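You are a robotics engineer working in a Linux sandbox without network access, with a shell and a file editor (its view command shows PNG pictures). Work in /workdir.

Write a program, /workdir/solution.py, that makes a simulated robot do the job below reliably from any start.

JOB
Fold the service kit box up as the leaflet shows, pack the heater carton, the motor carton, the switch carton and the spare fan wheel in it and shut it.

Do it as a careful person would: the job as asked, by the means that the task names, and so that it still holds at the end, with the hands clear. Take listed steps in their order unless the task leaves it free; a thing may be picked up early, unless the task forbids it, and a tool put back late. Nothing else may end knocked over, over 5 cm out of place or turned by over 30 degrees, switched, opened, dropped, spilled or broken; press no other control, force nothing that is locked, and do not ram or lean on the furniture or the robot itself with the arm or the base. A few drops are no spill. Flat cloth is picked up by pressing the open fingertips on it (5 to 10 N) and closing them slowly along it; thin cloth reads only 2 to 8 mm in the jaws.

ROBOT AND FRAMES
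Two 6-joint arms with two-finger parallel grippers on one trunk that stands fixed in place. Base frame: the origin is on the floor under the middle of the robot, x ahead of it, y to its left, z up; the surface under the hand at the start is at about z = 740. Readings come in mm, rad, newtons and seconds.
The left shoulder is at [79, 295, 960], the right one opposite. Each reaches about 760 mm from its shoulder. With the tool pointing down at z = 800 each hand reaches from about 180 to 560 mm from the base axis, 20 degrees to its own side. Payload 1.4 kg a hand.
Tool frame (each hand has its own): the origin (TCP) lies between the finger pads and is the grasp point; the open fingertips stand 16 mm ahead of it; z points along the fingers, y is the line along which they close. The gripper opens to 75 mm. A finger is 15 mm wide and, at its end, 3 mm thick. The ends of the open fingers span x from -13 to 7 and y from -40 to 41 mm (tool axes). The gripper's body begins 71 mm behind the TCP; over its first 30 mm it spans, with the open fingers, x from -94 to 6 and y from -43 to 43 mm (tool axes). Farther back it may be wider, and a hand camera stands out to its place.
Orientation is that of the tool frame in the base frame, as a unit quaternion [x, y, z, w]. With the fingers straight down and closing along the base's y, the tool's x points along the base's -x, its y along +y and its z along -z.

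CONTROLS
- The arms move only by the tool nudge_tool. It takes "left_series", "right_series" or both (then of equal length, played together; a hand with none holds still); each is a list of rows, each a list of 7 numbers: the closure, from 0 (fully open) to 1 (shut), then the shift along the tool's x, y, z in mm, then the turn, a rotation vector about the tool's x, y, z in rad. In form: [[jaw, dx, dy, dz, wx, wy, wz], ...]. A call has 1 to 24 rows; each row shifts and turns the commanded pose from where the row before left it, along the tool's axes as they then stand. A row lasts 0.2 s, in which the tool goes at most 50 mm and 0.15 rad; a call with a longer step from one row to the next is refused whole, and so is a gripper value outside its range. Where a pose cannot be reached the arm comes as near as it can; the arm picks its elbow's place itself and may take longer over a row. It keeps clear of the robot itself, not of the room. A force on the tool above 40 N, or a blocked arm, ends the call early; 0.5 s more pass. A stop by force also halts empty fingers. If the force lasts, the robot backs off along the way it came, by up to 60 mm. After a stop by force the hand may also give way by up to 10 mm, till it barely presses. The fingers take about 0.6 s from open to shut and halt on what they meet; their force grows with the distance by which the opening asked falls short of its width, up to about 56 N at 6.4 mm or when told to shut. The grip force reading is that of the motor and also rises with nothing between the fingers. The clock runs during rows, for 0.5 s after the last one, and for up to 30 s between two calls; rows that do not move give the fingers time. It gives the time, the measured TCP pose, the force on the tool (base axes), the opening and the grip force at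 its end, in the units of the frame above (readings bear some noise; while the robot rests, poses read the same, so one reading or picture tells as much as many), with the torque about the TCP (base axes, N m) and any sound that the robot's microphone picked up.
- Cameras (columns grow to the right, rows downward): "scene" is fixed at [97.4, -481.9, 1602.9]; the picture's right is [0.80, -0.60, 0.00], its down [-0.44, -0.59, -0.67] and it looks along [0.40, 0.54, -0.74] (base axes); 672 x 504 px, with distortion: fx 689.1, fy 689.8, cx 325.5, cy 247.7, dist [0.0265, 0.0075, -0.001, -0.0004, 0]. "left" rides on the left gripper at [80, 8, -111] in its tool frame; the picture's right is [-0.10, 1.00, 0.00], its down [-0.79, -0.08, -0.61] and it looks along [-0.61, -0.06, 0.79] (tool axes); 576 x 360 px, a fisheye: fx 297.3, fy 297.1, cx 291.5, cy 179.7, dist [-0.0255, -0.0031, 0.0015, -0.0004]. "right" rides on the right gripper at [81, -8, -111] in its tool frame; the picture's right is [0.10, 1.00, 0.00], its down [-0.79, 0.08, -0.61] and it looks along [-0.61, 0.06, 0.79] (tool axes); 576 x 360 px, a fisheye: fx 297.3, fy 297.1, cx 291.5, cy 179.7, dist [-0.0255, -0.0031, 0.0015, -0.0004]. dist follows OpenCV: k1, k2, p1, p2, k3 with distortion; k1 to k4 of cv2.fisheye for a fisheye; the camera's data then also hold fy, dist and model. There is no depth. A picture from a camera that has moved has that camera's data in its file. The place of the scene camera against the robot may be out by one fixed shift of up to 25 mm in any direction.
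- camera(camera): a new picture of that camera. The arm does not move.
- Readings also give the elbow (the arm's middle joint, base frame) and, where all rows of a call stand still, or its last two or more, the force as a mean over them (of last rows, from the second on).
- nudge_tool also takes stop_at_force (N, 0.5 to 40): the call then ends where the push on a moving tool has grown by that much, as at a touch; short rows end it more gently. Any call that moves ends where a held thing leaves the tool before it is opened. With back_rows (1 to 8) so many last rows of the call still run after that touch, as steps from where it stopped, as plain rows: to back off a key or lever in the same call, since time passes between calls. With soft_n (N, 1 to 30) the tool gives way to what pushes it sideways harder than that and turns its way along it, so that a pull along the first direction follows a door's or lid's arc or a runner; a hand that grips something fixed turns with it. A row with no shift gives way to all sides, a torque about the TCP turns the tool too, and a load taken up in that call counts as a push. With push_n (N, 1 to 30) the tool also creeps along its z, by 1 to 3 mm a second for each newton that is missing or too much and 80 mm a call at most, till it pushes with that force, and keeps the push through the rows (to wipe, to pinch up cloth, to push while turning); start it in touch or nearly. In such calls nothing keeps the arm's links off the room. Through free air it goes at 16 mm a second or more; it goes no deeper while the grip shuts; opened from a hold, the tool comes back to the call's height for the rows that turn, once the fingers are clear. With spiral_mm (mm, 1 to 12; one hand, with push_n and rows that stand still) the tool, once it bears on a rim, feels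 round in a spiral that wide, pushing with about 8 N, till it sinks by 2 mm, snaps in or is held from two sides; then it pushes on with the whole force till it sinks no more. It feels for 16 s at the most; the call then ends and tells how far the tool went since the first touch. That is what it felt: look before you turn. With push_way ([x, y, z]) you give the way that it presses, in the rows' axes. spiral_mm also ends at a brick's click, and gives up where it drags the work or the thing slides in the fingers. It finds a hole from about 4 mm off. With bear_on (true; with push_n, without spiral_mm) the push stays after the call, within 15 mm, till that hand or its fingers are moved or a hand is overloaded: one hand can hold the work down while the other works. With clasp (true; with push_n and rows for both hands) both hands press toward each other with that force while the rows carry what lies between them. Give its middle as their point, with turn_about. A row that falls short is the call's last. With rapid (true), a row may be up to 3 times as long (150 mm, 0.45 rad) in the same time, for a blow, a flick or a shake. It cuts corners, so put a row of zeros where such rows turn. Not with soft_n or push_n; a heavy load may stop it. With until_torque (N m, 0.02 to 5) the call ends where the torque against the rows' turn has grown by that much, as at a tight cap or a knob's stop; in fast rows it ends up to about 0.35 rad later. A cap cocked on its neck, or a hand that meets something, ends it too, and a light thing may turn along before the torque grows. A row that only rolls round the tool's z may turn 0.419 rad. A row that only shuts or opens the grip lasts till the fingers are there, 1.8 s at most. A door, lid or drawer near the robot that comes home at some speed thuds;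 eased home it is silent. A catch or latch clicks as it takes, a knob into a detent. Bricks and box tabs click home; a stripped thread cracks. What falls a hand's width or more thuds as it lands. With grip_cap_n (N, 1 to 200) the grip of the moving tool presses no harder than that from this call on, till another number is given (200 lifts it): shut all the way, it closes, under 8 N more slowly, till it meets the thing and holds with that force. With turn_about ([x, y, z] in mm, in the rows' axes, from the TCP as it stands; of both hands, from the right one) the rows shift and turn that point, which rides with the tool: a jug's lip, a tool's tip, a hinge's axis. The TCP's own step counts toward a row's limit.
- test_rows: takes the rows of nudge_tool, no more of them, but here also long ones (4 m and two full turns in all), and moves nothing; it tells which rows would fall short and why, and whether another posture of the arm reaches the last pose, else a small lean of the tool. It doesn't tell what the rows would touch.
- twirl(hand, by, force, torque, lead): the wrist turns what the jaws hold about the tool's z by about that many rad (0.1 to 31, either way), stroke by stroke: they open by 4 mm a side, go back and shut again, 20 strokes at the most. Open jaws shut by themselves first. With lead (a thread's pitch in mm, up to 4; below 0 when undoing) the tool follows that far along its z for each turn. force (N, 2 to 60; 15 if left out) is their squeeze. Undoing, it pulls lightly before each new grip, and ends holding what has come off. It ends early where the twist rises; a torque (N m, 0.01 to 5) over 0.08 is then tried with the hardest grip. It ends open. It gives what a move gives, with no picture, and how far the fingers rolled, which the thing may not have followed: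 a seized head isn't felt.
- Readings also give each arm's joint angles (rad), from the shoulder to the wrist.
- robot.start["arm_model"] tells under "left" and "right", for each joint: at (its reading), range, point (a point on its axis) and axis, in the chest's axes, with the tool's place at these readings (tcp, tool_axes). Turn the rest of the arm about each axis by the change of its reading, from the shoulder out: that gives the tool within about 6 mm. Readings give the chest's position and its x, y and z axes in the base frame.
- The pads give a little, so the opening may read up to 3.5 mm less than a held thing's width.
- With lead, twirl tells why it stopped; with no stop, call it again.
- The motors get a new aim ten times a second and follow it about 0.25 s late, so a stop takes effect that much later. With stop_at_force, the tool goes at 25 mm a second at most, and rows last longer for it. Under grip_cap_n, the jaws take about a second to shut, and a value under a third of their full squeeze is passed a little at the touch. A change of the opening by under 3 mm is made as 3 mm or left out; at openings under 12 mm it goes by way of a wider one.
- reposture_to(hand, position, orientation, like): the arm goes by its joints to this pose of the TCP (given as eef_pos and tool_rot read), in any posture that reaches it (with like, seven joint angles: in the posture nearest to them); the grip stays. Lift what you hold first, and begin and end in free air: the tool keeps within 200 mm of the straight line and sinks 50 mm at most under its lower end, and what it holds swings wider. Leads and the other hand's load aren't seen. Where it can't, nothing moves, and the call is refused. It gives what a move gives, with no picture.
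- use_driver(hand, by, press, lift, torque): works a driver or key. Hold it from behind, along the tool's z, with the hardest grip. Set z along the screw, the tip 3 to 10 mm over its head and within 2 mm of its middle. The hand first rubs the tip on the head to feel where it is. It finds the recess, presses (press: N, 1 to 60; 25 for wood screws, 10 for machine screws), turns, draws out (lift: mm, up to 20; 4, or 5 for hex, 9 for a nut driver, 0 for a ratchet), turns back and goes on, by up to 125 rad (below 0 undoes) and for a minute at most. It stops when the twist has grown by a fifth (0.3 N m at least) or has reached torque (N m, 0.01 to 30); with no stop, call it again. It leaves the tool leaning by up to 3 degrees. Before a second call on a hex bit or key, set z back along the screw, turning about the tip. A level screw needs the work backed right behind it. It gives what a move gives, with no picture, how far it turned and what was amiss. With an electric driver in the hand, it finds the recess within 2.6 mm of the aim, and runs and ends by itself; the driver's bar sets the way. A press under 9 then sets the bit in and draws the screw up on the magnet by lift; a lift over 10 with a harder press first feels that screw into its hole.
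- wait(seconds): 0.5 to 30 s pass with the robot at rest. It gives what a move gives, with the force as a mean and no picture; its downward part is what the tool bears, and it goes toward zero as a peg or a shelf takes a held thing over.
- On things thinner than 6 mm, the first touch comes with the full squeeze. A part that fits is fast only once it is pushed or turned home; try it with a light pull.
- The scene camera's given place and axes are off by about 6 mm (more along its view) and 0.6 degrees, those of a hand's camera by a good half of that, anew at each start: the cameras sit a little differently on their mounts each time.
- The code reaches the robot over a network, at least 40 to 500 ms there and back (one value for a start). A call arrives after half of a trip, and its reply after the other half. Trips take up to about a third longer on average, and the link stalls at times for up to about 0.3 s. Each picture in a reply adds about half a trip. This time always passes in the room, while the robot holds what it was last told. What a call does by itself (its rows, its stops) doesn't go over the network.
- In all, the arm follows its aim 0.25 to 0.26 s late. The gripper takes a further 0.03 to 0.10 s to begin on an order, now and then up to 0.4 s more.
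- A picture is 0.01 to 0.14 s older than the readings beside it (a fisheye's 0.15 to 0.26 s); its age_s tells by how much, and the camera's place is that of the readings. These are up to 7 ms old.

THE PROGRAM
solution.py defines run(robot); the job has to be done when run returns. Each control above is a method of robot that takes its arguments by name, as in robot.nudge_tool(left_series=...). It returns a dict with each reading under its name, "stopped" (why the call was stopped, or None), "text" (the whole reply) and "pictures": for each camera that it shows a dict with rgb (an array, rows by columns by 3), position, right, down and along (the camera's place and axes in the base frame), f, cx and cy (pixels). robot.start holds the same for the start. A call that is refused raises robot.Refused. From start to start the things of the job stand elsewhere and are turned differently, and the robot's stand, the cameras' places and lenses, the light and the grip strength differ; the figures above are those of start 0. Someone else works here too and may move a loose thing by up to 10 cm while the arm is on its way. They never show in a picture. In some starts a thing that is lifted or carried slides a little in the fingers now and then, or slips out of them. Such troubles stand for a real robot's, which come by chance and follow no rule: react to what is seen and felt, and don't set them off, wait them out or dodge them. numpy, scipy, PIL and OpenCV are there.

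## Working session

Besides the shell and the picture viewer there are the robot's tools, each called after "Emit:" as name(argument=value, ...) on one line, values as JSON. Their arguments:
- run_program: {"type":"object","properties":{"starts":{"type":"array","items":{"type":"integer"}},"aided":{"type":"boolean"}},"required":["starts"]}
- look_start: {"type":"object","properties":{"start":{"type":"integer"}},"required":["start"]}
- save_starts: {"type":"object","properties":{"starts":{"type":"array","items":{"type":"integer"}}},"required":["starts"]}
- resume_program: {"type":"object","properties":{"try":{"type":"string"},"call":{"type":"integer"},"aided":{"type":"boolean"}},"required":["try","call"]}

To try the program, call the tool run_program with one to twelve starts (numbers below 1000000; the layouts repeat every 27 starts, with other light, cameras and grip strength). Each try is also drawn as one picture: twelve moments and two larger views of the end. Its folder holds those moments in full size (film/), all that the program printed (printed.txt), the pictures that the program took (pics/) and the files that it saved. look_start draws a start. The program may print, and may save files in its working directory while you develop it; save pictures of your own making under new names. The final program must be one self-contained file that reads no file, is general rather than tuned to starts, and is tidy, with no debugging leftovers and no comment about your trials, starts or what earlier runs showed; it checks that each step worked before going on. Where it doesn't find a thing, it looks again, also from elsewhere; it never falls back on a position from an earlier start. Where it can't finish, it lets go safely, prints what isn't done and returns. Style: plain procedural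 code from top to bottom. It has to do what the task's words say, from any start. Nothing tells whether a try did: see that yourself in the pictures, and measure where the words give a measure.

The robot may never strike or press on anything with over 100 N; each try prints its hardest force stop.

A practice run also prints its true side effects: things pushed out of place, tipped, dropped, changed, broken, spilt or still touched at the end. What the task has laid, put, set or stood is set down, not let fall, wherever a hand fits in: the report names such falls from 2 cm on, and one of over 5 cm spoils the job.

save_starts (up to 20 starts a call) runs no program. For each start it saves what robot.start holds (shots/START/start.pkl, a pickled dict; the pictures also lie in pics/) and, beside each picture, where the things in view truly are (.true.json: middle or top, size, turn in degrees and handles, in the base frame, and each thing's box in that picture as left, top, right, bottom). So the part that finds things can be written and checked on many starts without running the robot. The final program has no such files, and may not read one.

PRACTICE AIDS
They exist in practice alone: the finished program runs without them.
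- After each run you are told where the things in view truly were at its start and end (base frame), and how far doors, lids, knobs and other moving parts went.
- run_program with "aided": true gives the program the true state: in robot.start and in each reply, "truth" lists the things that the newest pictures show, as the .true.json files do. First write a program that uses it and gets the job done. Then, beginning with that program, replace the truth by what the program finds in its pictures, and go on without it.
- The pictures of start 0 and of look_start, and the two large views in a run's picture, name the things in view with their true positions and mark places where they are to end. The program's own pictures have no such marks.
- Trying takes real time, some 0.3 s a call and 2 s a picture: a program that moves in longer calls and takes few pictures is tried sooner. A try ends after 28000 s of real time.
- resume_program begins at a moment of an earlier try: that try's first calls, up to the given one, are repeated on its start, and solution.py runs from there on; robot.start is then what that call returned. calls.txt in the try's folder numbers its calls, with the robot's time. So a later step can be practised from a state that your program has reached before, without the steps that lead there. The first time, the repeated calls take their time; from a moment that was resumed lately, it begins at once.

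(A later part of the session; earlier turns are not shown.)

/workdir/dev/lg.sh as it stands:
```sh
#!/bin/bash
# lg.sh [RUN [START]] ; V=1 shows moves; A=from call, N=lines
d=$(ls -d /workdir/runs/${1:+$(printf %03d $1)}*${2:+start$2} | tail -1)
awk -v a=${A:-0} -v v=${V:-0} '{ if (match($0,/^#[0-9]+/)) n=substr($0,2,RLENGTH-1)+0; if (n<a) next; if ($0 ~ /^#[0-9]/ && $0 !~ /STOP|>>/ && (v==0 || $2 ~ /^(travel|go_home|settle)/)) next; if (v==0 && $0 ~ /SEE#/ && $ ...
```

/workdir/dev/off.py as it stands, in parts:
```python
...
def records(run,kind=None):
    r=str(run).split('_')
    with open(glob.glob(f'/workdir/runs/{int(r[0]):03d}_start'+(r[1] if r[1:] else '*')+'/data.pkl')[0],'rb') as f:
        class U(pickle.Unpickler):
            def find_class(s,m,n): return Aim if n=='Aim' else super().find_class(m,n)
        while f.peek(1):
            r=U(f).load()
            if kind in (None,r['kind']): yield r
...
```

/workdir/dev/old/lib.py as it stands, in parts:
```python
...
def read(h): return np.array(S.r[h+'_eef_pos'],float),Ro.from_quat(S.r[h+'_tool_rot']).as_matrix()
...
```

```bash
cd /workdir && cat src/f_pack.py
```

```text
# ---------------------------------------------------------------- moving the parts

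def grips(name):
    """Ways to take a part: height of the TCP over its foot and tool axes in its frame, width, penalty."""
    length, width, height = S.sizes[name]
    for heading in range(0, 360, 30 if name == WHEEL else 180 if length > 60 else 90):
        lengthwise = heading % 180 == 90
        for pitch in range(-60, 61, 15):
            R = turn(UP, heading) @ turn(EY, pitch) @ frame(-UP, EX)
            lowest = min((R @ [x, 0, TIP])[2] for x in (-7, 5))
            yield (max(.35 * height - 2, 4) - lowest, R), length if lengthwise else width, abs(pitch) / 300 + .03 * lengthwise


def grip_aim(pose, grip, width):
    R = turn(UP, pose[3]) @ grip[1]
    return Aim(pose[:3] + UP * grip[0] + TIP * R[:, 2], R, min(75, width))


def carry_options(name, goals, packing=False):
    """`goals` are poses with a penalty each. In the tray there is room for the fingers only along its y."""
    pose, candidates = S.parts[name], []
    for hand, (grip, width, penalty) in itertools.product(HANDS, grips(name)):
        take = grip_aim(pose, grip, width + (12 if in_tray(pose[None, :3]) else 30))
        if freedom(hand, take) > .06 and card_gap(hand_points(*take[:3])) > 0:
            for goal, cost in goals:
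                put = grip_aim(goal, grip, width + (6 if packing else 20))
                if not packing or abs(to_box(put).R[1, 1]) > .9:
                    candidates.append((hand, [clear_of(take, 45, 35), take, clear_of(put, 80), put], penalty + cost,
                                       (grip, width, goal)))
    return ranked(candidates, list(PARTS) * packing + [name, 'floor'], gap=1 if packing else None)


def set_down(hand):
    """Lower what the hand carries until it rests on what is below, and let go."""
    here, held = actual(hand), S.carried[1]
    S.carried = None
    if opening(hand) > 10:
        drop = (here.p + held @ here.R.T)[:, 2].min() - TABLE
        go(hand, [clear_of(here, -drop)], step=6)
        set_jaws(hand, opening(hand) + 10)


def take_up(name, option):
    """Close in on a part, looking at it on the way, and grip it gently."""
    hand, grip, take, lead = option.hand, option.shape[0], option.aims[1], 0
    travel(hand, option.aims[0])
    for up, back, allowed in ((18, 14, 20), (0, 0, 8)):
        if not see_part(name, [snap(hand)]):
            raise Trouble(f'the {name} is no longer there')
        planned, take = take, grip_aim(S.parts[name], grip, take.width)
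        if np.linalg.norm(take.p - planned.p) > allowed or freedom(hand, take) < 0:
            raise Trouble(f'the {name} has been moved')
        lead = follow(hand, [clear_of(take, up, back)], lead, step=10)
    set_jaws(hand, 0, 6, grip_cap_n=12)
    S.carried = hand, (part_points(name, S.parts.pop(name)) - take.p) @ take.R


def carry(name, option, packing=False):
    hand, (grip, width, goal) = option.hand, option.shape

    def check_grip():
        if abs(opening(hand) - width + 1.5) > 6:
            raise Trouble(f'the {name} is not in the fingers')

    take_up(name, option)
    check_grip()
    go(hand, [clear_of(actual(hand), 25, 10, 0)], step=10)
    check_grip()
    put = grip_aim(goal, grip, 0)
    travel(hand, clear_of(put, 62 if packing else 25, width=None), step=20)
    check_grip()
    if packing:
        held = actual(hand).p - put.p + goal[:3]
        merit, seen, _ = sight_part(name, [snap(hand)], held[2])
        slide = (seen[:3] - held) * (merit > .3) if merit else 0
        put = put._replace(p=put.p - np.clip(slide, -15, 15))
    trace(hand, [clear_of(put, height) for height in (45, 15, 0)[not packing:]], step=8)
    check_grip()
    S.carried, S.parts[name] = None, goal
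    set_jaws(hand, width + (6 if packing else 20))
    go(hand, [clear_of(S.aim[hand], 10, 15), clear_of(S.aim[hand], 55, 25)], step=10)
    see_part(name, [snap(hand)])
    finish(hand)


def rake(name, tried):
    """Draw a part nearer that is beyond the grip's reach, with the shut fingers hooked over its far edge."""
    def plan(hand, lean, roll):
        pose, half = S.parts[name], np.array(S.sizes[name]) / 2
        out = unit((pose[:3] - shoulder(hand)) * (1, 1, 0))
        edge = pose[:3] + out / abs(out @ turn(UP, pose[3]) / half).max() + UP * 2 * half[2]
        hook = Aim(edge + 9 * out - UP, pointing(hand, edge, lean, 0, roll), 0, -3 * UP)
        drawn = hook._replace(p=hook.p - 80 * out)
        return [clear_of(hook, 50, 35, 75), clear_of(hook, 16), hook, drawn, clear_of(drawn, 50)]

    shapes = itertools.product(HANDS, range(35, 71, 5), (90, -90))
    _, hand, aims, shape = choose(ranked(((shape[0], plan(*shape), shape[1] / 300, shape) for shape in shapes),
                                         [name], gap=10), tried // 2)
    travel(hand, aims[0])
    before = S.parts[name]
    if not see_part(name, [snap(hand)]) or np.linalg.norm((S.parts[name] - before)[:2]) > 30:
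        raise Trouble(f'the {name} has been moved')
    aims = plan(*shape)
    lead = trace(hand, [aims[0]._replace(width=0), aims[1]], step=10)
    follow(hand, aims[2:], lead * (1, 1, 0), step=6)
    S.parts[name][:2] += (aims[3].p - aims[2].p)[:2]
    go(hand, [clear_of(aims[4], back=35, width=75)])
    see_part(name, [snap(hand)])
    finish(hand)


def gap_to_blank(points):
    """Distance on the table from all that the flat blank covers on its way to the working place."""
    way = offset_to(work_pose(FOLDING))
    gaps = []
    for share in np.linspace(0, 1, 6):
        origin, axes = box_frame(S.pose + way * share)
        gaps += [outside(((points - origin) @ axes)[:, :2], panel.outline).min() for panel in PANELS.values()]
    return min(gaps)


def park(name, tried):
    """Set a part down on a free piece of the table beside the box, where it is easy to take again."""
    goals = []
    for x, y, heading in itertools.product(range(380, 601, 55), range(-450, 451, 50), range(0, 180, 45)):
        goal = np.array([x, y, TABLE, heading])
        points = part_points(name, goal)
        if abs(y) > 200 and table_is_free(points) and part_gap(points, [name]) > 38 and gap_to_blank(points) > 55:
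            cost = np.linalg.norm(goal[:2] - S.parts[name][:2]) / 3000 + abs(wrap(heading, 180)) / 900 + abs(x - 470) / 1500
            goals += [(goal, cost), (goal + (0, 0, 0, 180), cost)]
    options = carry_options(name, sorted(goals, key=lambda goal: goal[1])[:80])
    if not options and S.parts[name][0] > 560:
        rake(name, tried)
    else:
        carry(name, choose(options, tried // 2))


def handle(task, name, done, act):
    """Work on a part until the task is done, and look for it whenever it is lost from sight."""
    insist(task, lambda: name in S.parts and done(part_points(name, S.parts[name])),
           lambda tried: act(name, tried) if name in S.parts else find_part(name), 9)


def clear_table():
    for name in PARTS:
        handle(f'move the {name} out of the way', name, lambda points: gap_to_blank(points) > 40, park)


def in_tray(points, margin=0):
    """Whether points lie within the tray, clear of where the wings and the flap come down."""
    origin, axes = box_frame()
    x, y, _ = ((points - origin) @ axes).T
    return S.latched and abs(x).max() < 78 - margin and -50 + margin < y.min() and y.max() < 64 - margin


def free_places(name):
    """Poses on the tray's floor with room for a part and for the fingertips beside it, the best first."""
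    length, width, _ = S.sizes[name]
    places = []
    for x, y, heading in itertools.product(range(-60, 61, 4), range(-32, 49, 4), (0, 90)):
        pose = np.r_[in_box([x, y, CARD], np.eye(3)).p, S.pose[2] - 90 + heading]
        points, span = part_points(name, pose), (length if heading else width) / 2 + 7
        fingers = [in_box([x + along, y + across, 15], np.eye(3)).p for along in (-8, 8) for across in (-span, span)]
        gap = part_gap(np.vstack([points, fingers]), [name])
        if in_tray(points, 6) and gap > 1 and span < 38:
            away = np.subtract((x, y, heading), PARTS[name].place) * (1, 1, .3)
            places.append((np.linalg.norm(away) - 2.5 * min(gap, 7), pose))
    return [pose for _, pose in sorted(places, key=lambda place: place[0])]


def pack(name, tried):
    """Carry a part into the tray, or, if no grip suits both places, to where it can be gripped anew."""
    for place in free_places(name)[:12:3]:
        goals = [(place + (0, 0, 0, more), 0) for more in range(0, 360, 30 if name == WHEEL else 180)]
        options = carry_options(name, goals, packing=True)
        if options and options[0].score > -.1:
            return carry(name, choose(options), packing=True)
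    park(name, tried)


# ---------------------------------------------------------------- shutting the lid

def leaning(lean, side):
    """Fingers down, closing along the box's y, and leaning toward the lid."""
    return turn(EX, lean) @ turn(EY, side) @ frame(-UP, EX)


def fork_aim(side, width):
    """Open fingers astride the front wall: they keep the tray from sliding and tipping."""
    return in_box([0, -64.5, 38], leaning(30, side), width)


def horn_aim(side, y, height, push=0):
    """Shut fingers as a shoehorn that bends the flap in and leads it past the front wall."""
    R = leaning(24, side)
    p = np.array([0, y - 2.5, height - (SHUT_FINGERS @ R[2]).min()])
    return in_box(p, R, 0, EY * push if push else None, p + [0, -3, 18])


def flap_aim(R0, back, lid, flap, width):
    axes, shift = folded(bent({'back': back, 'lid': lid, 'flap': flap}))['flap']
    return in_box(shift + axes @ [0, 268, CARD / 2], axes @ turn(EX, -90) @ R0, width)


def lid_aim(side, back, lid, lean, reach=50, load=1, more=0, gap=0, stop=0):
    """One fingertip on the lid, `reach` from its crease; the other finger behind the back wall."""
    R, across = leaning(-lean, side), turn(EX, -lean) @ EY
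    push = load * (380 * np.radians(lid - .6 * max(0, lid - 25) + 7) + more) / reach + .01
    p, _, _, force, _ = to_box(push_aim('lid', {'back': back, 'lid': lid}, (0, 118 + reach), R, push, gap,
                                        one_finger(R, across)))
    behind = np.array([0, sin(back), -cos(back)])
    width = np.clip((2.5 - (p - PANELS['back'].hinge) @ behind) / (across @ behind), 45, 72)
    return in_box(p + across * width / 2, R, width, force - EY * stop, p + across * width * stop / (push + stop))


def lift_lid(tried):
    """Lift the lid by its flap, so that it stays off the table and a finger gets under it."""
    def plan(R0):
        start = flap_aim(R0, S.angles['back'], S.angles['lid'], S.angles['flap'] + 5, 40)
        return [clear_of(start, back=60), start, flap_aim(R0, 52, 16, 40, 3)]

    _, hand, aims, R0 = choose(ranked((S.lid_hand, plan(R0), abs(lean) / 200, R0) for lean in range(-24, 25, 8)
                                      for R0 in (upright('flap', lean, 1), upright('flap', lean, -1))), tried // 2)
    travel(hand, aims[0])
    look(hand, ['flap'])
    go(hand, plan(R0)[:2], step=12)
    set_jaws(hand, 0, 5, grip_cap_n=40)
    if not 1 < opening(hand) < 8:
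        raise Trouble('the flap is not between the fingers')
    go(hand, [flap_aim(R0, *angles, 0) for angles in ((15, 4, 58), (30, 9, 52), (42, 13, 46), (52, 16, 40))],
       step=12, spin=.1)
    free = flap_aim(R0, 18, 7, 52, 34)
    go(hand, [flap_aim(R0, 38, 12, 50, 0), free._replace(width=0), free, free, clear_of(free, back=60)], step=12, spin=.1)
    S.angles.update(back=20, lid=5)
    look(hand, ['back', 'flap'])


# Back wall, lid, lean of the hand and its reach along the lid, on the way over the tray.
LID_WAY = ((32, 11, 50, 105), (48, 16, 48, 85), (54, 19, 44, 50), (66, 24, 42, 50), (78, 31, 40, 50),
           (87, 40, 40, 50), (89, 52, 38, 50), (89, 61, 36, 50))
# Place and push of the shoehorn, and the lid's angle and the extra torque on it, as the flap goes in.
TUCK_WAY = ((-72, 70, 1, 65, 0), (-60, 70, 3, 65, 0), (-50, 70, 4.5, 65, 0), (-49, 68, 4.5, 66, 30),
            (-49, 57, 4.5, 73, 130), (-50, 47, 4, 79, 260), (-53, 46, 2.5, 82, 380), (-55, 46, 1.5, 84, 450))


def swing_lid_over(tried):
    """Get a finger under the lid and swing it over until its flap hangs above the front wall."""
    def plan(side):
        back, lid = S.angles['back'], S.angles['lid']
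        way = [lid_aim(side, max(back, angles[0]), max(lid, angles[1]), *angles[2:])
               for angles in LID_WAY if angles[0] > back + 5]
        touch = lid_aim(side, back, lid, np.interp(back + lid, [40, 90], [52, 44]),
                        np.interp(back + lid, [40, 90], [112, 70]), load=0)
        start = Aim(touch.p + box_frame()[1] @ EY * 40, touch.R, touch.width)
        return [clear_of(start, 110), start, touch] + way

    _, hand, aims, side = choose(ranked((S.lid_hand, plan(side), abs(side) / 200, side)
                                        for side in (-20, -10, 0, 10, 20)), tried // 2)
    travel(hand, aims[0])
    go(hand, aims[1:2], step=12, grip_cap_n=200)
    go(hand, aims[2:5], step=8)
    for aim in aims[5:]:
        go(hand, [aim] * 2, step=8)
    S.angles.update(back=88, lid=61)
    return side


def tuck_flap(tried):
    """Swing the lid over with one hand, while the other steadies the tray and then leads the flap in."""
    front, back = other(S.lid_hand), S.lid_hand
    _, _, aims, side = choose(ranked(
        (front, [clear_of(fork_aim(side, 45), back=70), fork_aim(side, 45), horn_aim(side, -125, 80),
                 horn_aim(side, -49, 46, 5)], abs(side) / 200, side) for side in (-20, -10, 0, 10, 20)))
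    travel(front, aims[0])
    look(front)
    go(front, [fork_aim(side, 45)], step=10)
    trace(front, [fork_aim(side, 21)] * 2, step=8)
    if S.angles['back'] + S.angles['lid'] < 18:
        lift_lid(tried)
    lid_side = swing_lid_over(tried)
    go(front, [clear_of(S.aim[front], width=30), clear_of(S.aim[front], back=25, width=30), horn_aim(side, -125, 80)], step=8)
    go(back, [lid_aim(lid_side, 88, 65, 34)] * 2, step=8)
    S.angles.update(lid=66, flap=55)
    look(front)
    lead = follow(front, [horn_aim(side, -100, 70)], gain=.7, step=8)
    for y, height, push, lid, more in TUCK_WAY:
        horn = horn_aim(side, y, height, push)
        move({front: [horn._replace(p=horn.p + lead)] * 2,
              back: [lid_aim(lid_side, 88, lid, 34, more=more, stop=push / 3)] * 2}, step=6)
        lead = lead + .6 * (horn.p - actual(front).p)
    move({front: [horn_aim(side, -57, 52), horn_aim(side, -64, 64), horn_aim(side, -110, 80)],
          back: [lid_aim(lid_side, 88, 84, 32, more=300)] * 3}, step=6)
    press_lid(lid_side)


def press_lid(side):
    away = lid_aim(side, 89, 90, 28, load=0, gap=30)
    go(S.lid_hand, [lid_aim(side, 89, 88, 28, more=200)] * 3, step=6)
    go(S.lid_hand, [lid_aim(side, 89, 90, 28, load=0), away, clear_of(away, 60)], step=6)
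    S.angles.update(back=88, lid=90, flap=86)
    go_home(S.lid_hand)
    review(['back', 'lid'])


def shut_lid(tried):
    if S.angles['back'] + S.angles['lid'] < 155:
        return tuck_flap(tried)
    touch = lid_aim(0, S.angles['back'], S.angles['lid'], 30, load=0)
    travel(S.lid_hand, clear_of(touch, 80))
    go(S.lid_hand, [touch], step=8)
    press_lid(0)


def is_shut():
    return S.angles['back'] > 80 and S.angles['back'] + S.angles['lid'] > 172
```

```bash
cd /workdir && cat src/d_vision.py
```

```text
# ---------------------------------------------------------------- the hand cameras

def given_mount(hand):
    """Place and axes of a hand's camera in the tool's axes."""
    picture, (p, R) = S.robot.start['pictures'][hand], reading(hand)
    axes = frame(np.array(picture['along']), np.array(picture['right']))
    return Aim((picture['position'] - p) @ R, R.T @ axes)


def ramp(values, low, high):
    return np.clip((values - low) / (high - low), 0, 1)


def as_view(hand, q, picture):
    """A picture with the joint readings that go with it, and with maps of where it shows card and table."""
    image = gaussian_filter(picture['rgb'].astype(np.float32), (.6, .6, 0))
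    red, green, blue = np.log(image + 6).transpose(2, 0, 1)
    lit, warm, yellow = ramp(image.max(2), 22, 36), red - green, green - blue
    return SimpleNamespace(
        hand=hand, q=q, image=image, lens=[picture[key] for key in ('f', 'fy', 'cx', 'cy', 'dist')],
        warmth=image[..., 0] - image[..., 1], shade=red, warm=warm, yellow=yellow,
        card=lit * ramp(warm, .08, .16) * ramp(warm - yellow / 2, .23, .17) * ramp(yellow, .12, .22),
        table=lit * ramp(-warm, .12, .25) * ramp(yellow, -.02, .06))


def snap(hand):
    call('wait', seconds=.5)  # a picture is older than its readings, and the arm is slow to settle
    return as_view(hand, inverse(hand, *reading(hand))[0], call('camera', camera=hand)['pictures'][hand])


def camera_of(view):
    tool, mount = corrected(view.hand, view.q), S.mount[view.hand]
    return Aim(tool.p + tool.R @ mount.p, tool.R @ mount.R)


def nudged(camera, change):
    return Aim(camera.p + change[:3], rotation(np.radians(change[3:])) @ camera.R)


def project(view, camera, points):
    fx, fy, cx, cy, dist = view.lens
    rays = (points - camera.p) @ camera.R
    radius = np.hypot(rays[..., 0], rays[..., 1]) + 1e-9
    angle = np.minimum(np.arctan2(radius, rays[..., 2]), 1.4)
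    return (angle * np.polyval([*dist[3::-1], 1], angle ** 2) / radius)[..., None] * rays[..., :2] * (fx, fy) + (cx, cy)


def onto_table(eye, points, height=TABLE):
    return (eye + (points - eye) * ((height - eye[2]) / np.minimum(points[:, 2] - eye[2], -1e-3))[:, None])[:, :2]


def seen_at(view, pixels, height=TABLE):
    """Where the rays through these pixels meet a level plane."""
    fx, fy, cx, cy, dist = view.lens
    flat = (pixels - (cx, cy)) / (fx, fy)
    angle = radius = np.linalg.norm(flat, axis=1) + 1e-9
    for _ in range(6):
        angle = radius / np.polyval([*dist[3::-1], 1], angle ** 2)
    camera = camera_of(view)
    rays = np.c_[flat * (np.sin(angle) / radius)[:, None], np.cos(angle)]
    return onto_table(camera.p, camera.p + rays @ camera.R.T, height)


def sample(image, pixels, order=1):
    return map_coordinates(image, [pixels[..., 1], pixels[..., 0]], order=order)


def solve(residuals, x, prior, spread, weights, tolerance, rounds=3):
    """Gauss-Newton steps that discount residuals over `tolerance`, with a normal prior on each unknown."""
    for _ in range(rounds):
        r = residuals(x)
        slopes = np.array([(residuals(x + step) - r) / .01 for step in .01 * np.eye(len(x))])
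        weighted = slopes * weights / (1 + (r / tolerance) ** 2)
        x = x - np.linalg.solve(weighted @ slopes.T + np.diag(spread ** -2), weighted @ r + (x - prior) / spread ** 2)
    return x


def strongest(strength, offsets, least):
    """The offset of the peak in each row, and whether it is a true one."""
    peak = strength.argmax(1)
    return offsets[peak], (strength.max(1) > least) & (peak > 0) & (peak < len(offsets) - 1)


def finger_outline():
    """Points on the outline of the open fingers as the camera sees them, each with its tangent and its outward side."""
    backs = np.array([(1, 3.2), (4, 3.8), (8, 4.5), (12, 5.2), (16, 5.9), (22, 7.1), (26, 7.9), (30, 9.4), (34, 11.1),
                      (38, 12.9), (42, 14.5), (46, 16.3), (51, 18.5), (56, 20.7), (61, 22.9)])
    edges = np.array([(6, -11.1), (10, -14.4), (14, -17.7), (18, -20.2), (22, -22.7), (26, -25.2), (31, -28.2),
                      (36, -31.5), (41, -34.5), (46, -37.6), (51, -42.1), (56, -45.6)])
    outline = []
    for side in (1, -1):
        for line, out in (([(5, side * (37.5 + y), -depth) for depth, y in backs], side * EY),
                          ([(x, side * 37.5, -depth) for depth, x in edges], -EX),
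                          ([(5, side * y, 0) for y in (38.9, 39.2, 39.5)], UP)):
            outline += [(p, unit(tangent), out) for p, tangent in zip(line, np.gradient(np.array(line), axis=0))]
    return np.array(outline).transpose(1, 0, 2)


def image_normals(view, camera, points, tangents, outward):
    pixels = project(view, camera, points)
    normals = (project(view, camera, points + .1 * tangents) - pixels)[:, ::-1] * (1, -1)
    normals *= np.sign(((project(view, camera, points + .1 * outward) - pixels) * normals).sum(1))[:, None]
    return pixels, normals / (np.linalg.norm(normals, axis=1)[:, None] + 1e-12)


def fit_mount(views):
    """How the camera truly sits, from the dark open fingers against the bright blank."""
    view, given = views[0], S.mount[views[0].hand]
    bright = np.max([view.image.max(2) for view in views], 0)
    points, tangents, outward = finger_outline()
    normals = image_normals(view, given, points, tangents, outward)[1]

    def contrast(change):
        pixels = project(view, nudged(given, change), points)
        return np.clip(sample(bright, pixels + 2.5 * normals) - sample(bright, pixels - 2 * normals), -40, 40).sum()

    grid = np.arange(-12, 12.1, 1.5)
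    change = max((np.r_[given.R @ shift, 0, 0, 0] for shift in itertools.product(grid, grid, (-6, 0, 6))), key=contrast)
    for reach in (6, 3, 2):
        pixels, normals = image_normals(view, nudged(given, change), points, tangents, outward)
        offsets = np.arange(-reach, reach + .01, .1)
        inner, outer = (sample(bright, pixels[:, None] + normals[:, None] * (offsets + d)[:, None]) for d in (-.75, .75))
        offset, found = strongest(outer - inner, offsets, 12)
        change = solve(lambda x: ((project(view, nudged(given, x), points) - pixels) * normals).sum(1) - offset,
                       change, 0, np.repeat([3., .3], 3), found / .4 ** 2, reach / 4)
    return nudged(given, change)


# ---------------------------------------------------------------- seeing the box

def card_model():
    """Samples of the blank: panel, point, tangent, outward side and face along every rim; panel and point within."""
    rims, fill = [], []
    for index, (name, panel) in enumerate(PANELS.items()):
        corners = np.c_[panel.outline, np.zeros(len(panel.outline))]
        for a, b in zip(corners, np.roll(corners, -1, 0)):
            count, tangent = int(np.linalg.norm(b - a) / 5), unit(b - a)
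            for p in np.linspace(a, b, 2 * count + 1)[1::2]:
                tab = name == 'inner' and p[1] < -169 and 30 < abs(p[0]) < 64
                rims += [((index,) * 3, p - 3 * tab * EY + UP * CARD * (face > 0), tangent, cross(tangent, UP), face * UP)
                         for face in (1, -1)]
        low, high = corners.min(0), corners.max(0)
        grid = np.array(list(itertools.product(*(np.linspace(a + 5, b - 5, int((b - a) / 16) + 1)
                                                 for a, b in zip(low[:2], high[:2])))))
        fill += [(index, x, y, CARD / 2) for x, y in grid[outside(grid, panel.outline) == 0]
                 if name != 'lid' or y > 175]  # the label on the lid is as green as the table
    rims, fill = np.array(rims), np.array(fill)
    return SimpleNamespace(panel=rims[:, 0, 0].astype(int), point=rims[:, 1], ways=rims[:, 2:],
                           fill_panel=fill[:, 0].astype(int), fill=fill[:, 1:])


MODEL = card_model()
NAMES = list(PANELS)


def family(names):
    """For each panel, whether it is one of these or hangs on one of them."""
    members = set(names)
    for name, panel in PANELS.items():
        members |= {name} if panel.parent in members else set()
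    return np.isin(NAMES, list(members))


def loose_hinges():
    return [name for name in NAMES[1:] if not (S.latched and name in LOCKED)]


def placed(pose, angles):
    """Axes and shift of every panel in the base frame."""
    origin, axes = box_frame(pose)
    turns, shifts = zip(*folded(angles).values())
    return axes @ np.array(turns), origin + np.array(shifts) @ axes.T


def carried_by(places, panel, points):
    return np.einsum('kij,kj->ki', places[0][panel], points) + places[1][panel]


def visible_rims(view, camera, places, chosen):
    """Rim samples of the chosen panels that stand out against something farther away: their indices, pixels and
    outward normals in the picture, and whether what lies behind them is card."""
    index = np.flatnonzero(chosen[MODEL.panel])
    points = carried_by(places, MODEL.panel[index], MODEL.point[index])
    tangent, out, face = np.einsum('kij,knj->nki', places[0][MODEL.panel[index]], MODEL.ways[index])
    rays = points - camera.p
    keep = (rays * out).sum(1) * (rays * face).sum(1) < 0
    index, points, rays, tangent, outward = index[keep], points[keep], rays[keep], tangent[keep], (out + face)[keep]
    aside = np.cross(tangent, rays)
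    step = np.maximum(3.2, np.linalg.norm(rays, axis=1) / 140)
    aside *= (np.sign((aside * outward).sum(1)) * step / np.linalg.norm(aside, axis=1))[:, None]
    hidden, backed = np.zeros((2, len(index)), bool)
    for axes, shift, panel in zip(*places, PANELS.values()):
        eye, beside = (camera.p - shift) @ axes - UP * CARD / 2, (rays + aside) @ axes
        depth = -eye[2] / beside[:, 2]
        hit = (depth > 0) & (outside(eye[:2] + depth[:, None] * beside[:, :2], panel.outline) < 2)
        hidden |= hit & ((depth < 1) | (abs(eye[2] + rays @ axes[:, 2]) < 4.5))
        backed |= hit
    pixels, normals = image_normals(view, camera, points[~hidden], tangent[~hidden], aside[~hidden])
    return index[~hidden], pixels, normals, backed[~hidden]


def rim_strength(view, pixels, normals, backed, offsets):
    """How much the picture looks like each rim at these offsets along its normal (1 is a clear edge), and whether it
    shows card or table there at all."""
    def beside(image, distance):
        return sample(image, pixels[:, None] + normals[:, None] * (offsets + distance)[:, None])

    card_in, card_out, table_out = beside(view.card, -2), beside(view.card, 2.5), beside(view.table, 2.5)
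    on_table = (beside(view.warmth, -.75) - beside(view.warmth, .75)) / 20 * table_out
    on_card = abs(beside(view.shade, -.75) - beside(view.shade, .75)) / .1 * card_out
    known = np.minimum(card_in + beside(view.table, -2), card_out + table_out)
    return np.where(backed[:, None], on_card, on_table) * card_in, known


def agreement(views, cameras, pose, angles, chosen):
    """How many samples of the chosen panels the pictures bear out, and how many they speak against."""
    places, found, missed = placed(pose, angles), 0, 0
    within = chosen[MODEL.fill_panel]
    for view, camera in zip(views, cameras):
        _, pixels, normals, backed = visible_rims(view, camera, places, chosen)
        strength, known = rim_strength(view, pixels, normals, backed, np.array([-1., 0, 1]))
        support, weight = np.clip(strength.max(1, initial=0), 0, 1), np.where(backed, .5, 1) * known[:, 1]
        fill = project(view, camera, carried_by(places, MODEL.fill_panel[within], MODEL.fill[within]))
        found += weight @ support
        missed += weight @ (1 - support) + 6 * sample(view.table, fill).sum()
    return found, missed


def refine(views, cameras, pose, angles, reaches, chosen, slack=1):
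    """Draw the rims of the chosen panels onto the edges in the pictures, looking `reaches` pixels far in turn.
    The pose, the bent hinges and the cameras give way; `slack` is how little the cameras' places are trusted."""
    hinges = [name for name in loose_hinges() if chosen[NAMES.index(name)] and angles[name]]
    start = np.r_[pose, [angles[name] for name in hinges], np.zeros(6 * len(views))]
    spread = np.r_[3.5, 3.5, 2, [4] * len(hinges), np.tile(np.repeat([2.5, .6], 3), len(views))] * slack

    def unpack(x):
        changes = x[3 + len(hinges):].reshape(-1, 6)
        return list(map(nudged, cameras, changes)), x[:3], {**angles, **dict(zip(hinges, x[3:]))}

    def residuals(x):
        moved, *state = unpack(x)
        places = placed(*state)
        return np.concatenate([
            ((project(view, camera, carried_by(places, MODEL.panel[index], MODEL.point[index])) - target) * normals).sum(1)
            for view, camera, (index, target, normals, _) in zip(views, moved, matches)])

    x = start
    for reach in reaches:
        moved, *state = unpack(x)
        matches, offsets = [], np.linspace(-reach, reach, 33 + 4 * (reach > 8) * reach)
        for view, camera in zip(views, moved):
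            index, pixels, normals, backed = visible_rims(view, camera, placed(*state), chosen)
            offset, found = strongest(rim_strength(view, pixels, normals, backed, offsets)[0], offsets, .5)
            found &= ~backed | (reach < 5)
            matches.append((index[found], (pixels + normals * offset[:, None])[found], normals[found],
                            np.where(backed[found], .1, .5)))
        x = solve(residuals, x, start, spread, np.concatenate([match[3] for match in matches]), reach / 3)
    return unpack(x)


def search_poses(views, centre, spans, steps):
    """Poses round `centre`, ordered by how well the box then lies on card in the pictures rather than on table."""
    fill = carried_by(placed((0, 0, 0), S.angles), MODEL.fill_panel, MODEL.fill)[::2]
    xs, ys, headings = (middle + np.arange(-span, span + 1, step) for middle, span, step in zip(centre, spans, steps))
    shifts, scored = np.array(list(itertools.product(xs, ys, [0]))), []
    for heading in headings:
        points = shifts[:, None] + fill @ turn(UP, heading).T
        score = sum(sample(view.card - 1.5 * view.table, project(view, camera_of(view), points), 0).sum(1)
                    for view in views)
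        scored.append((score.max(), np.r_[shifts[score.argmax(), :2], heading]))
    return [pose for _, pose in sorted(scored, key=lambda entry: -entry[0])]


EVERYTHING = family(['floor'])


def rest_angles(name):
    """How a panel may stand when nothing holds it; the two long chains of panels are tried as a whole."""
    if name == 'front':
        return [{'front': front, 'top': top, 'inner': inner} for front in range(0, 61, 6)
                for top, inner in ((0, 0), (0, 25), (0, 45), (8, 65), (36, 70))]
    if name == 'back' and S.angles['lid'] > 20:
        return [{'back': back, 'lid': lid, 'flap': 55 if lid < 80 else 85} for back in range(4, 89, 7)
                for lid in (0, 15, 30, 42, 50, 58, 70, 82, 94)]
    most = 60 if name == 'top' else 125 if name in WINGS + ['flap'] else 103
    return [{name: angle} for angle in (0, *np.arange(5, most, 2.5))]


def fit_box(views, pose, unsure):
    cameras, angles = [camera_of(view) for view in views], dict(S.angles)
    unsure = [name for name in loose_hinges() if name in unsure]
    sure = ~family(unsure) if len(unsure) < 8 else EVERYTHING
    cameras, pose, angles = refine(views, cameras, pose, angles, (16, 8, 4), sure)
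    for name in unsure:
        def merit(guess):
            found, missed = agreement(views, cameras, pose, {**angles, **guess}, family([name]))
            return found - .4 * missed - abs(guess[name] - angles[name]) / 12

        angles.update(max(rest_angles(name), key=merit))
    cameras, pose, angles = refine(views, [camera_of(view) for view in views], pose, angles, (8, 4, 2), EVERYTHING)
    found, missed = agreement(views, cameras, pose, angles, EVERYTHING)
    return SimpleNamespace(pose=pose, angles=angles, cameras=cameras, found=found, missed=missed)


def see_box(views, unsure=()):
    """Update the box's pose and hinge angles, and give the cameras' true poses; of `unsure` hinges little is known."""
    fit = fit_box(views, S.pose, unsure)
    if fit.found < 1.2 * fit.missed:
        moved = fit_box(views, search_poses(views, S.pose, (130, 130, 40), (10, 10, 5))[0], unsure)
        if moved.found > 1.2 * moved.missed and moved.found - fit.found > .4 * (moved.missed - fit.missed) + 10:
            fit = moved
    packed = [name for name, pose in S.parts.items() if in_tray(pose[None, :3])]
    (origin, axes), turned = box_frame(), fit.pose[2] - S.pose[2]
    S.pose, S.angles = fit.pose, fit.angles
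    for name in packed:
        S.parts[name] = np.r_[in_box((S.parts[name][:3] - origin) @ axes, axes).p, S.parts[name][3] + turned]
    return fit.cameras


def look(hand, unsure=()):
    """Look at the box from where the hand is, and correct the hand's readings by what it sees until it goes home."""
    pose, mount, S.errors[hand] = S.pose, S.mount[hand], S.usual_errors[hand]
    camera, = see_box([snap(hand)], unsure)
    S.errors[hand] = S.errors[hand] + np.r_[np.zeros(6), camera.p - camera.R @ mount.R.T @ mount.p - actual(hand).p]
    if abs(offset_to(pose) * (1, 1, 2.5)).max() > 30:
        raise Trouble('the box has moved')


def review(unsure=()):
    """Look at the box from both sides, with both hands out of the way."""
    for hand in HANDS:
        go_home(hand)
    see_box([snap(hand) for hand in HANDS], unsure)


# ---------------------------------------------------------------- seeing the parts

def colour_patches(name, view):
    """Outlines of the patches that have a part's colour, in pixels, and where along them table or card lies beyond.
    The wheel's white ring is sought at several levels of brightness."""
    ground, blue = view.card + view.table > .5, view.image[..., 2]
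    mask = PARTS[name].colour(view.warm, view.yellow) & (view.image.max(2) > 22)
    usual = np.median(blue[ground]) if ground.any() else 255
    open_air = cv2.dilate(cv2.erode(np.uint8(ground), np.ones((3, 3))), np.ones((11, 11)))
    for level in (1.2, 1.55, 1.9, 2.3) if name == WHEEL else (0,):
        patches = cv2.morphologyEx(np.uint8(mask & (blue > level * usual)), cv2.MORPH_CLOSE, np.ones((3, 3)))
        for contour in cv2.findContours(patches, cv2.RETR_EXTERNAL, cv2.CHAIN_APPROX_NONE)[0]:
            pixels = contour[::1 + len(contour) // 150, 0]
            free = open_air[pixels[:, 1], pixels[:, 0]] & ((pixels > 0) & (pixels < np.array(blue.shape[::-1]) - 1)).all(1)
            if free.sum() > 24 and cv2.contourArea(cv2.convexHull(contour)) > 80:
                yield pixels.astype(float), free > 0


def silhouette(name, size, pose, eye):
    """The outline of a carton, or of the wheel's top, cast from the eye onto the level of its foot."""
    corners = ([(cos(a) / 2, sin(a) / 2, 1) for a in range(0, 360, 15)] if name == WHEEL else
               list(itertools.product((-.5, .5), (-.5, .5), (0, 1))))
    flat = onto_table(eye, np.multiply(corners, size) @ turn(UP, pose[3]).T + pose[:3], pose[2])
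    return flat[cv2.convexHull(np.float32(flat), returnPoints=False)[:, 0]]


def fit_part(name, size, view, pixels, free, foot):
    """The pose of a part that accounts best for a patch, and the share of its outline that the patch bears out."""
    eye, points = camera_of(view).p, seen_at(view, pixels, foot)
    grain = max(np.linalg.norm(seen_at(view, pixels + way, foot) - points, axis=1).mean() for way in np.eye(2))
    tolerance = 1 + grain

    def beyond(x):
        outline = silhouette(name, size, np.insert(x, 2, foot), eye)
        edges = np.roll(outline, -1, 0) - outline
        normals = edges[:, ::-1] * (1, -1) / np.linalg.norm(edges, axis=1)[:, None]
        gaps = ((points[:, None] - outline) * normals).sum(2).max(1) + grain / 2
        return np.where(free, gaps, np.maximum(gaps, 0))

    def merit(x):
        outline, gaps = silhouette(name, size, np.insert(x, 2, foot), eye), beyond(x)
        rim = np.vstack([np.linspace(a, b, int(np.linalg.norm(b - a) / 3) + 1, endpoint=False)
                         for a, b in zip(outline, np.roll(outline, -1, 0))])
        borne = cdist(rim, points[free & (abs(gaps) < tolerance)]).min(1, initial=99) < 2 + tolerance
        return borne.mean() - 2 * (gaps > 2 * tolerance).mean() - grain / 12

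    def fitted(x, tolerances):
        for step in tolerances:
            x = solve(beyond, x, x, np.array([20., 20, 20]), 1, step, 2)
        return x

    middle, _, heading = cv2.minAreaRect(np.float32(seen_at(view, pixels, foot + size[2] * (1 if name == WHEEL else .5))))
    starts = [np.r_[middle + shift * size[0] * turn(UP, angle)[:2, 0], angle] for shift in (0, -.25, .25)
              for angle in ([0] if name == WHEEL else heading + np.arange(0, 180, 45))]
    x = fitted(max((fitted(start, (10, 4)) for start in starts), key=merit), (tolerance, tolerance / 2))
    return merit(x), np.insert(x, 2, foot)


def sight_part(name, views, foot=None):
    """The best sighting of a part in these pictures: merit, pose and size, as a carton may lie on its side."""
    length, width, height = PARTS[name].size
    sightings = [(0, None, None)]
    for view in views:
        for pixels, free in colour_patches(name, view):
            points = seen_at(view, pixels, (foot or TABLE) + height)
            middle, extent = points.mean(0), np.ptp(points, axis=0).max()
            if 150 < middle[0] < 900 and abs(middle[1]) < 700 and .5 * width < extent < length + 70:
                level = foot or TABLE + CARD * (card_gap(np.array([[*middle, TABLE + CARD]])) < 1)
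                for size, doubt in [((length, width, height), 0), ((length, height, width), .15)][:1 + (name != WHEEL)]:
                    merit, pose = fit_part(name, size, view, pixels, free, level)
                    sightings.append((merit - doubt, pose, size))
    return max(sightings, key=lambda sighting: sighting[0])


def see_part(name, views):
    """Note where a part lies, or forget it if the pictures do not show it. Less is needed to see it in its old place."""
    merit, pose, size = sight_part(name, views)
    before = S.parts.pop(name, None)
    if merit > .35 or merit > .15 and before is not None and np.linalg.norm((pose - before)[:2]) < 25:
        if before is not None:
            pose[3] = before[3] + wrap(pose[3] - before[3], 180) * (name != WHEEL)
        S.parts[name], S.sizes[name] = pose, size
    return name in S.parts


def table_is_free(points):
    """Whether the first pictures show bare table, or the blank on it, at and round these points."""
    ring = [(22 * cos(a), 22 * sin(a), 0) for a in range(0, 360, 45)]
    points = (points[points[:, 2] < TABLE + 1, None] + ring).reshape(-1, 3)
    return np.max([sample(view.table + view.card, project(view, camera_of(view), points))
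                   for view in S.first_views], 0).min() > .5


def scan_table(shift=0):
    """Pictures of the whole table within reach."""
    views = []
    for hand in HANDS:
        go_home(other(hand))
        for x, lean in ((290, 0), (400, 27)):
            travel(hand, Aim(np.array([x + abs(shift) / 3, (230 + shift) * SIDE[hand], 975]),
                             turn(EY, -lean) @ frame(-UP, -EX), 75))
            views.append(snap(hand))
    go_home(HANDS[1])
    return views


def find_part(name):
    for shift in (0, 150, -130):
        if name in S.parts or see_part(name, scan_table(shift)):
            return
    raise Trouble(f'the {name} is nowhere to be seen')


# ---------------------------------------------------------------- the first look round

def fit_blank(view, poses):
    """The camera's pose and that of the blank as one picture shows its flat panels, and how well it bears them out."""
    fits, flat = [], ~family([name for name in NAMES if S.angles[name]])
    for pose in poses:
        pose = search_poses([view], pose, (45, 45, 9), (5, 5, 3))[0]
        cameras, pose, _ = refine([view], [camera_of(view)], pose, S.angles, (20, 12, 6, 3, 2), flat, 8)
        found, missed = agreement([view], cameras, pose, S.angles, flat)
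        fits.append((found - missed, cameras[0], pose))
    return max(fits, key=lambda fit: fit[0])


def find_blank():
    for shift in (0, -130, 150):
        views, fits = scan_table(shift), []
        for view in views:
            poses = search_poses([view], (460, 0, 0), (200, 340, 175), (20, 20, 10))
            turned = next(pose for pose in poses if abs(wrap(pose[2] - poses[0][2])) > 100)
            fits.append(fit_blank(view, [poses[0], turned]))
        merit, _, pose = max(fits, key=lambda fit: fit[0])
        if merit > 50:
            return pose, views
    raise GiveUp('the blank is nowhere to be seen')


def sight_blank(hand):
    """Look at the blank from several postures: the joint readings, and the hand's true pose relative to the blank."""
    middle, views, sightings = in_box([0, 55, 0], np.eye(3)).p, [], []
    for lean, side, roll, height in ((10, 0, 0, 150), (30, 25, -60, 100), (5, -25, 60, 100), (35, -10, 20, 80)):
        p = middle + [0, 50 * SIDE[hand], height]
        R = pointing(hand, p, lean, side * SIDE[hand], roll * SIDE[hand])
        toward = unit((shoulder(hand) - p) * (1, 1, 0))
        travel(hand, max((Aim(p + toward * back, R, 75) for back in range(0, 240, 10)),
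                         key=lambda aim: min(.15, freedom(hand, aim), (arm_gap(hand, aim) - 30) / 200)))
        views.append(snap(hand))
    go_home(hand)
    views.append(snap(hand))
    if not S.sightings:
        S.mount[hand] = fit_mount(views)
    for view in views:
        merit, camera, (x, y, heading) = fit_blank(view, [S.pose])
        R, axes = camera.R @ S.mount[hand].R.T, turn(UP, heading)
        if merit > 30:
            sightings.append((hand, view.q, (camera.p - R @ S.mount[hand].p - (x, y, TABLE)) @ axes, axes.T @ R))
    if len(sightings) < 3:
        raise Trouble('the blank was not seen well enough')
    return sightings


def calibrate():
    """Find the errors of the arms' readings from all sightings of the blank, at each place where it has rested."""
    S.angles = {name: angle * (angle > 15) for name, angle in S.angles.items()}
    rests = S.sightings + [(S.pose, sight_blank('left') + sight_blank('right'))]

    def residuals(x):
        errors = dict(zip(HANDS, x[:18].reshape(2, 9)))
        parts = [x[:18] / np.tile([.012, .012, .012, .05, .05, .05, 12, 12, 5], 2)]
        for hand in HANDS:
            p, R = np.array([300, 330 * SIDE[hand], 914]), frame(-UP, -EX)
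            parts.append((corrected(hand, inverse(hand, p, R)[0], errors[hand]).p - p) / 5)
        for pose, (_, sightings) in zip(x[18:].reshape(-1, 3), rests):
            origin, axes = np.r_[pose[:2], TABLE], turn(UP, pose[2])
            for hand, q, p, R in sightings:
                tool = corrected(hand, q, errors[hand])
                parts += [origin + axes @ p - tool.p, turn_vector(axes @ R @ tool.R.T) / .005]
        return np.concatenate(parts)

    start = least_squares(residuals, np.concatenate([np.zeros(18)] + [pose for pose, _ in rests]), x_scale='jac').x
    fit = least_squares(residuals, start, x_scale='jac', loss='soft_l1', f_scale=2)
    if np.percentile(abs(fit.fun[-6 * len(rests[-1][1]):]), 82) > 3.5:
        raise Trouble('the sightings of the blank disagree')
    S.pose, S.errors, S.sightings = fit.x[-3:], dict(zip(HANDS, fit.x[:18].reshape(2, 9))), rests
    S.usual_errors = dict(S.errors)
    for hand in HANDS:
        S.aim[hand] = corrected(hand, inverse(hand, *S.sent[hand])[0])._replace(width=75)


def survey():
    def locate(_):
        S.pose, S.first_views = find_blank()
        calibrate()

    insist('measure the blank', lambda: S.sightings, locate, 3)
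    S.mirror = -1 if sin(S.pose[2]) > 0 else 1
    S.lid_hand = 'right' if S.mirror > 0 else 'left'
    for name in PARTS:
        see_part(name, S.first_views)
    review()
```

```bash
cd /workdir && A=725 V=1 N=45 W=190 dev/lg.sh 109 12; cat dev/show.py dev/t_part.py
```

```text
#725 ratchet<raise_lid_panel l:-3,258,11 e-3,-2,-3 F-1,-2,14 o33 g12 | flap=66
#726 ratchet<raise_lid_panel l:1,266,15 e1,0,-2 F3,0,0 o57 g0 | flap=32
   SEE#728 look<ratchet 399,-48,94 flap=33 err [1.1, 1.4, 0.5]  tip 0,0,0
#729 ratchet<raise_lid_panel l:-1,265,-2 e-1,1,-4 F-1,0,17 o52 g0
#730 ratchet<raise_lid_panel l:-2,257,-2 e-2,-5,-4 F2,-2,13 o26 g5 | flap=50
#731 ratchet<raise_lid_panel l:-3,245,2 e-3,-12,-9 F4,2,16 o4 g20 | lid=0 flap=115
#732 ratchet<raise_lid_panel l:0,263,16 e0,1,-1 F-5,-1,-1 o49 g0 | flap=61
   SEE#734 look<ratchet 399,-48,94 flap=63 err [0.8, 1.5, 0.4]  tip 0,0,0
#735 ratchet<raise_lid_panel l:2,264,78 e1,2,-4 F0,-1,-1 o49 g0
#739 finish<ratchet r:43,-40,76 e1,-3,-3 F1,0,-2
   SEE#746 review 395,-49,95 flap=59 FW=100 err [-2.3, 0.5, 0.8] 
##### step 8 pack the parts (call 746) t=1512
=== pack the heater carton try 0 (call 746, step 8)
   OPT pack<handle left 0.02 34 z-47,53,-71 x47,-53,-71 1
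   PART heater carton False False BAD
   TROUBLE the heater carton is no longer there
#751 withdraw<back_off l:-272,297,151 e1,0,-5 F-1,1,0 o75 g0
   SEE#758 review<handle 396,-50,95 flap=90 NBE=0 err [-1.5, -0.5, 0.9] flap=90/61 NBE=0/96 BAD
=== pack the heater carton try 1 (call 758, step 8)
   PART heater carton 660,294,740,53 -292,319,0 err [3.3, 4.6, 0, -1.4]
=== pack the heater carton try 2 (call 776, step 8)
   OPT pack<handle left 0.02 34 z-48,52,-71 x48,-52,-71 1
   PART heater carton False False BAD
   TROUBLE the heater carton is no longer there
#781 withdraw<back_off l:-271,297,153 e0,1,-2 F13,5,-2 o75 g0
   SEE#788 review<handle 396,-50,95  err [-1.5, -1, 0.8] flap=91/61 NBE=0/96 BAD
=== pack the heater carton try 3 (call 788, step 8)
   PART heater carton 660,293,740,53 -292,320,0 err [3.4, 4.4, 0, -1.0]
=== pack the heater carton try 4 (call 806, step 8)
   OPT pack<handle left 0.02 34 z-47,53,-71 x47,-53,-71 1
   PART heater carton False False BAD
   TROUBLE the heater carton is no longer there
#811 withdraw<back_off l:-271,299,153 e0,1,-3 F5,3,-2 o75 g0
   SEE#818 review<handle 397,-50,95  err [-0.9, -1.1, 0.8] flap=90/61 NBE=0/96 BAD
=== pack the heater carton try 5 (call 818, step 8)
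   PART heater carton 661,294,740,53 -292,321,0 err [3.8, 5.2, 0, -0.9]
=== pack the heater carton try 6 (call 836, step 8)
   OPT pack<handle left 0.02 34 z-47,53,-71 x47,-53,-71 1
   PART heater carton False False BAD
   TROUBLE the heater carton is no longer there
#841 withdraw<back_off l:-270,299,152 e1,1,-5 F3,1,-1 o75 g0
   SEE#848 review<handle 396,-50,95 NW=98 err [-1.5, -0.9, 0.8] flap=91/61 NBE=0/96 BAD
=== pack the heater carton try 7 (call 848, step 8)
   PART heater carton 660,293,740,53 -292,320,0 err [3.2, 4.2, 0, -1.3]
=== pack the heater carton try 8 (call 866, step 8)
# show.py RUN call[,call..] [scale] [draw] : recorded views (with the true box drawn if draw)
exec(open('/workdir/dev/off.py').read())
run=sys.argv[1]; calls=[int(x) for x in sys.argv[2].split(',')]; sc=float(sys.argv[3]) if len(sys.argv)>3 else 1; ims=[]; seen=set()
for r in records(run):
    if r['n'] in calls and (r['n'],r['views'][0][2]) not in seen:
        seen.add((r['n'],r['views'][0][2]))
        for v,raw in zip(restore(r),r['views']):
            im=cv2.resize(cv2.imdecode(raw[4],1)[:,:,::-1],None,fx=sc,fy=sc,interpolation=cv2.INTER_CUBIC if sc>1 else cv2.INTER_AREA)
            if len(sys.argv)>4:
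                pose,ang=(r['tpose'],{**S.angles,**r['tangles']}) if sys.argv[4]=='t' else (lambda f:(f.pose,f.angles))(fit_box([unpack_view(*x) for x in r['views']],S.pose,r.get('unsure',())))
                _,px,n,b=visible_rims(v,camera_of(v),placed(pose,ang),EVERYTHING)
                for p,k in zip(px,b): cv2.circle(im,tuple(int(x) for x in ((p+.5)*sc-.5)*4),3,(255,255,0) if k else (0,0,255),-1,16,2)
            cv2.putText(im,str(v.n),(4,16),0,.5,(0,255,255),1); ims.append(im)
c=min(len(ims),max(1,int(1750/ims[0].shape[1]))); ims+=[ims[0]*0]*(-len(ims)%c)
cv2.imwrite('/workdir/v/s.png',np.vstack([np.hstack(ims[i:i+c]) for i in range(0,len(ims),c)]))
exec(open('/workdir/dev/off.py').read())
import os
for run in map(int,sys.argv[1:]):
    for r in records(run,'part'):
        vs=restore(r); n=r['name']; t=r['tparts'] and r['tparts'][n]; t0=time.time(); out=[]
        for v in vs:
            m,p,s=sight_part(n,[v])
            out.append('-' if p is None else f"{m:.2f}:"+(I(np.r_[p[:3]-t[:3],wrap(p[3]-t[3],180)*(n!=WHEEL)]) if t is not None else I(p))+('S' if s!=PARTS[n].size else ''))
        print(run,r['n'],n[:6],r['where'].split(':')[0],*out,f'{time.time()-t0:.1f}s')
```

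```bash
cd /workdir && cat dev/off.py; python3 - <<'P'
exec(open('/workdir/dev/off.py').read())
for r in records('109_start12'.split('_')[0] and '109_12','part'): print(r['n'], r['name'], r['where'])
P
```

```text
import pickle,glob,sys,json,time
exec(''.join(open(f).read() for f in sorted(glob.glob('/workdir/src/[a-g]_*.py'))))
S.errors={h:np.zeros(9) for h in HANDS}; S.angles=dict.fromkeys(PANELS,0.); S.parts={}; S.sizes={n:p.size for n,p in PARTS.items()}; S.mirror=1; S.carried=None; S.latched=False; S.place=None; S.sightings=[]; S.lid_hand='right'; S.aim={h:home(h) for h in HANDS}; S.jaws=dict.fromkeys(HANDS,0.)
def I(v): return ','.join(str(int(round(x))) for x in v)
def things(k):
    T={}
    for c in ('scene','left','right'):
        t=json.load(open(f'/workdir/shots/{k}/pics/000_{c}.true.json')); T.update({x['name']:x for x in (t.get('things',t) if isinstance(t,dict) else t)})
    return T
def layout(k):
    T=things(k); b=T['service kit box']; S.pose=np.array([*b['centre'][:2],wrap(b['yaw']+90)]); S.mirror=-1 if sin(S.pose[2])>0 else 1; S.lid_hand='right' if S.mirror>0 else 'left'
    S.parts={n:np.array([*T[n]['centre'][:2],TABLE,T[n]['yaw']]) for n in PARTS}; S.angles=dict.fromkeys(PANELS,0.)
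def unpack_view(hand,q,n,lens,png):
    v=as_view(hand,q,dict(zip(('f','fy','cx','cy','dist'),lens),rgb=cv2.imdecode(png,1))); v.n=n; return v
def records(run,kind=None):
    r=str(run).split('_')
    with open(glob.glob(f'/workdir/runs/{int(r[0]):03d}_start'+(r[1] if r[1:] else '*')+'/data.pkl')[0],'rb') as f:
        class U(pickle.Unpickler):
            def find_class(s,m,n): return Aim if n=='Aim' else super().find_class(m,n)
        while f.peek(1):
            r=U(f).load()
            if kind in (None,r['kind']): yield r
def restore(r): vars(S).update(pickle.loads(pickle.dumps(r['state']))); S.mount={h:Aim(*m) for h,m in S.mount.items()}; return [unpack_view(*v) for v in r['views']]
55 heater carton survey:1093
55 motor carton survey:1093
55 switch carton survey:1093
55 spare fan wheel survey:1093
750 heater carton take_up:1652<carry
776 heater carton find_part:1001<handle
780 heater carton take_up:1652<carry
806 heater carton find_part:1001<handle
810 heater carton take_up:1652<carry
836 heater carton find_part:1001<handle
840 heater carton take_up:1652<carry
866 heater carton find_part:1001<handle
870 heater carton take_up:1652<carry
```

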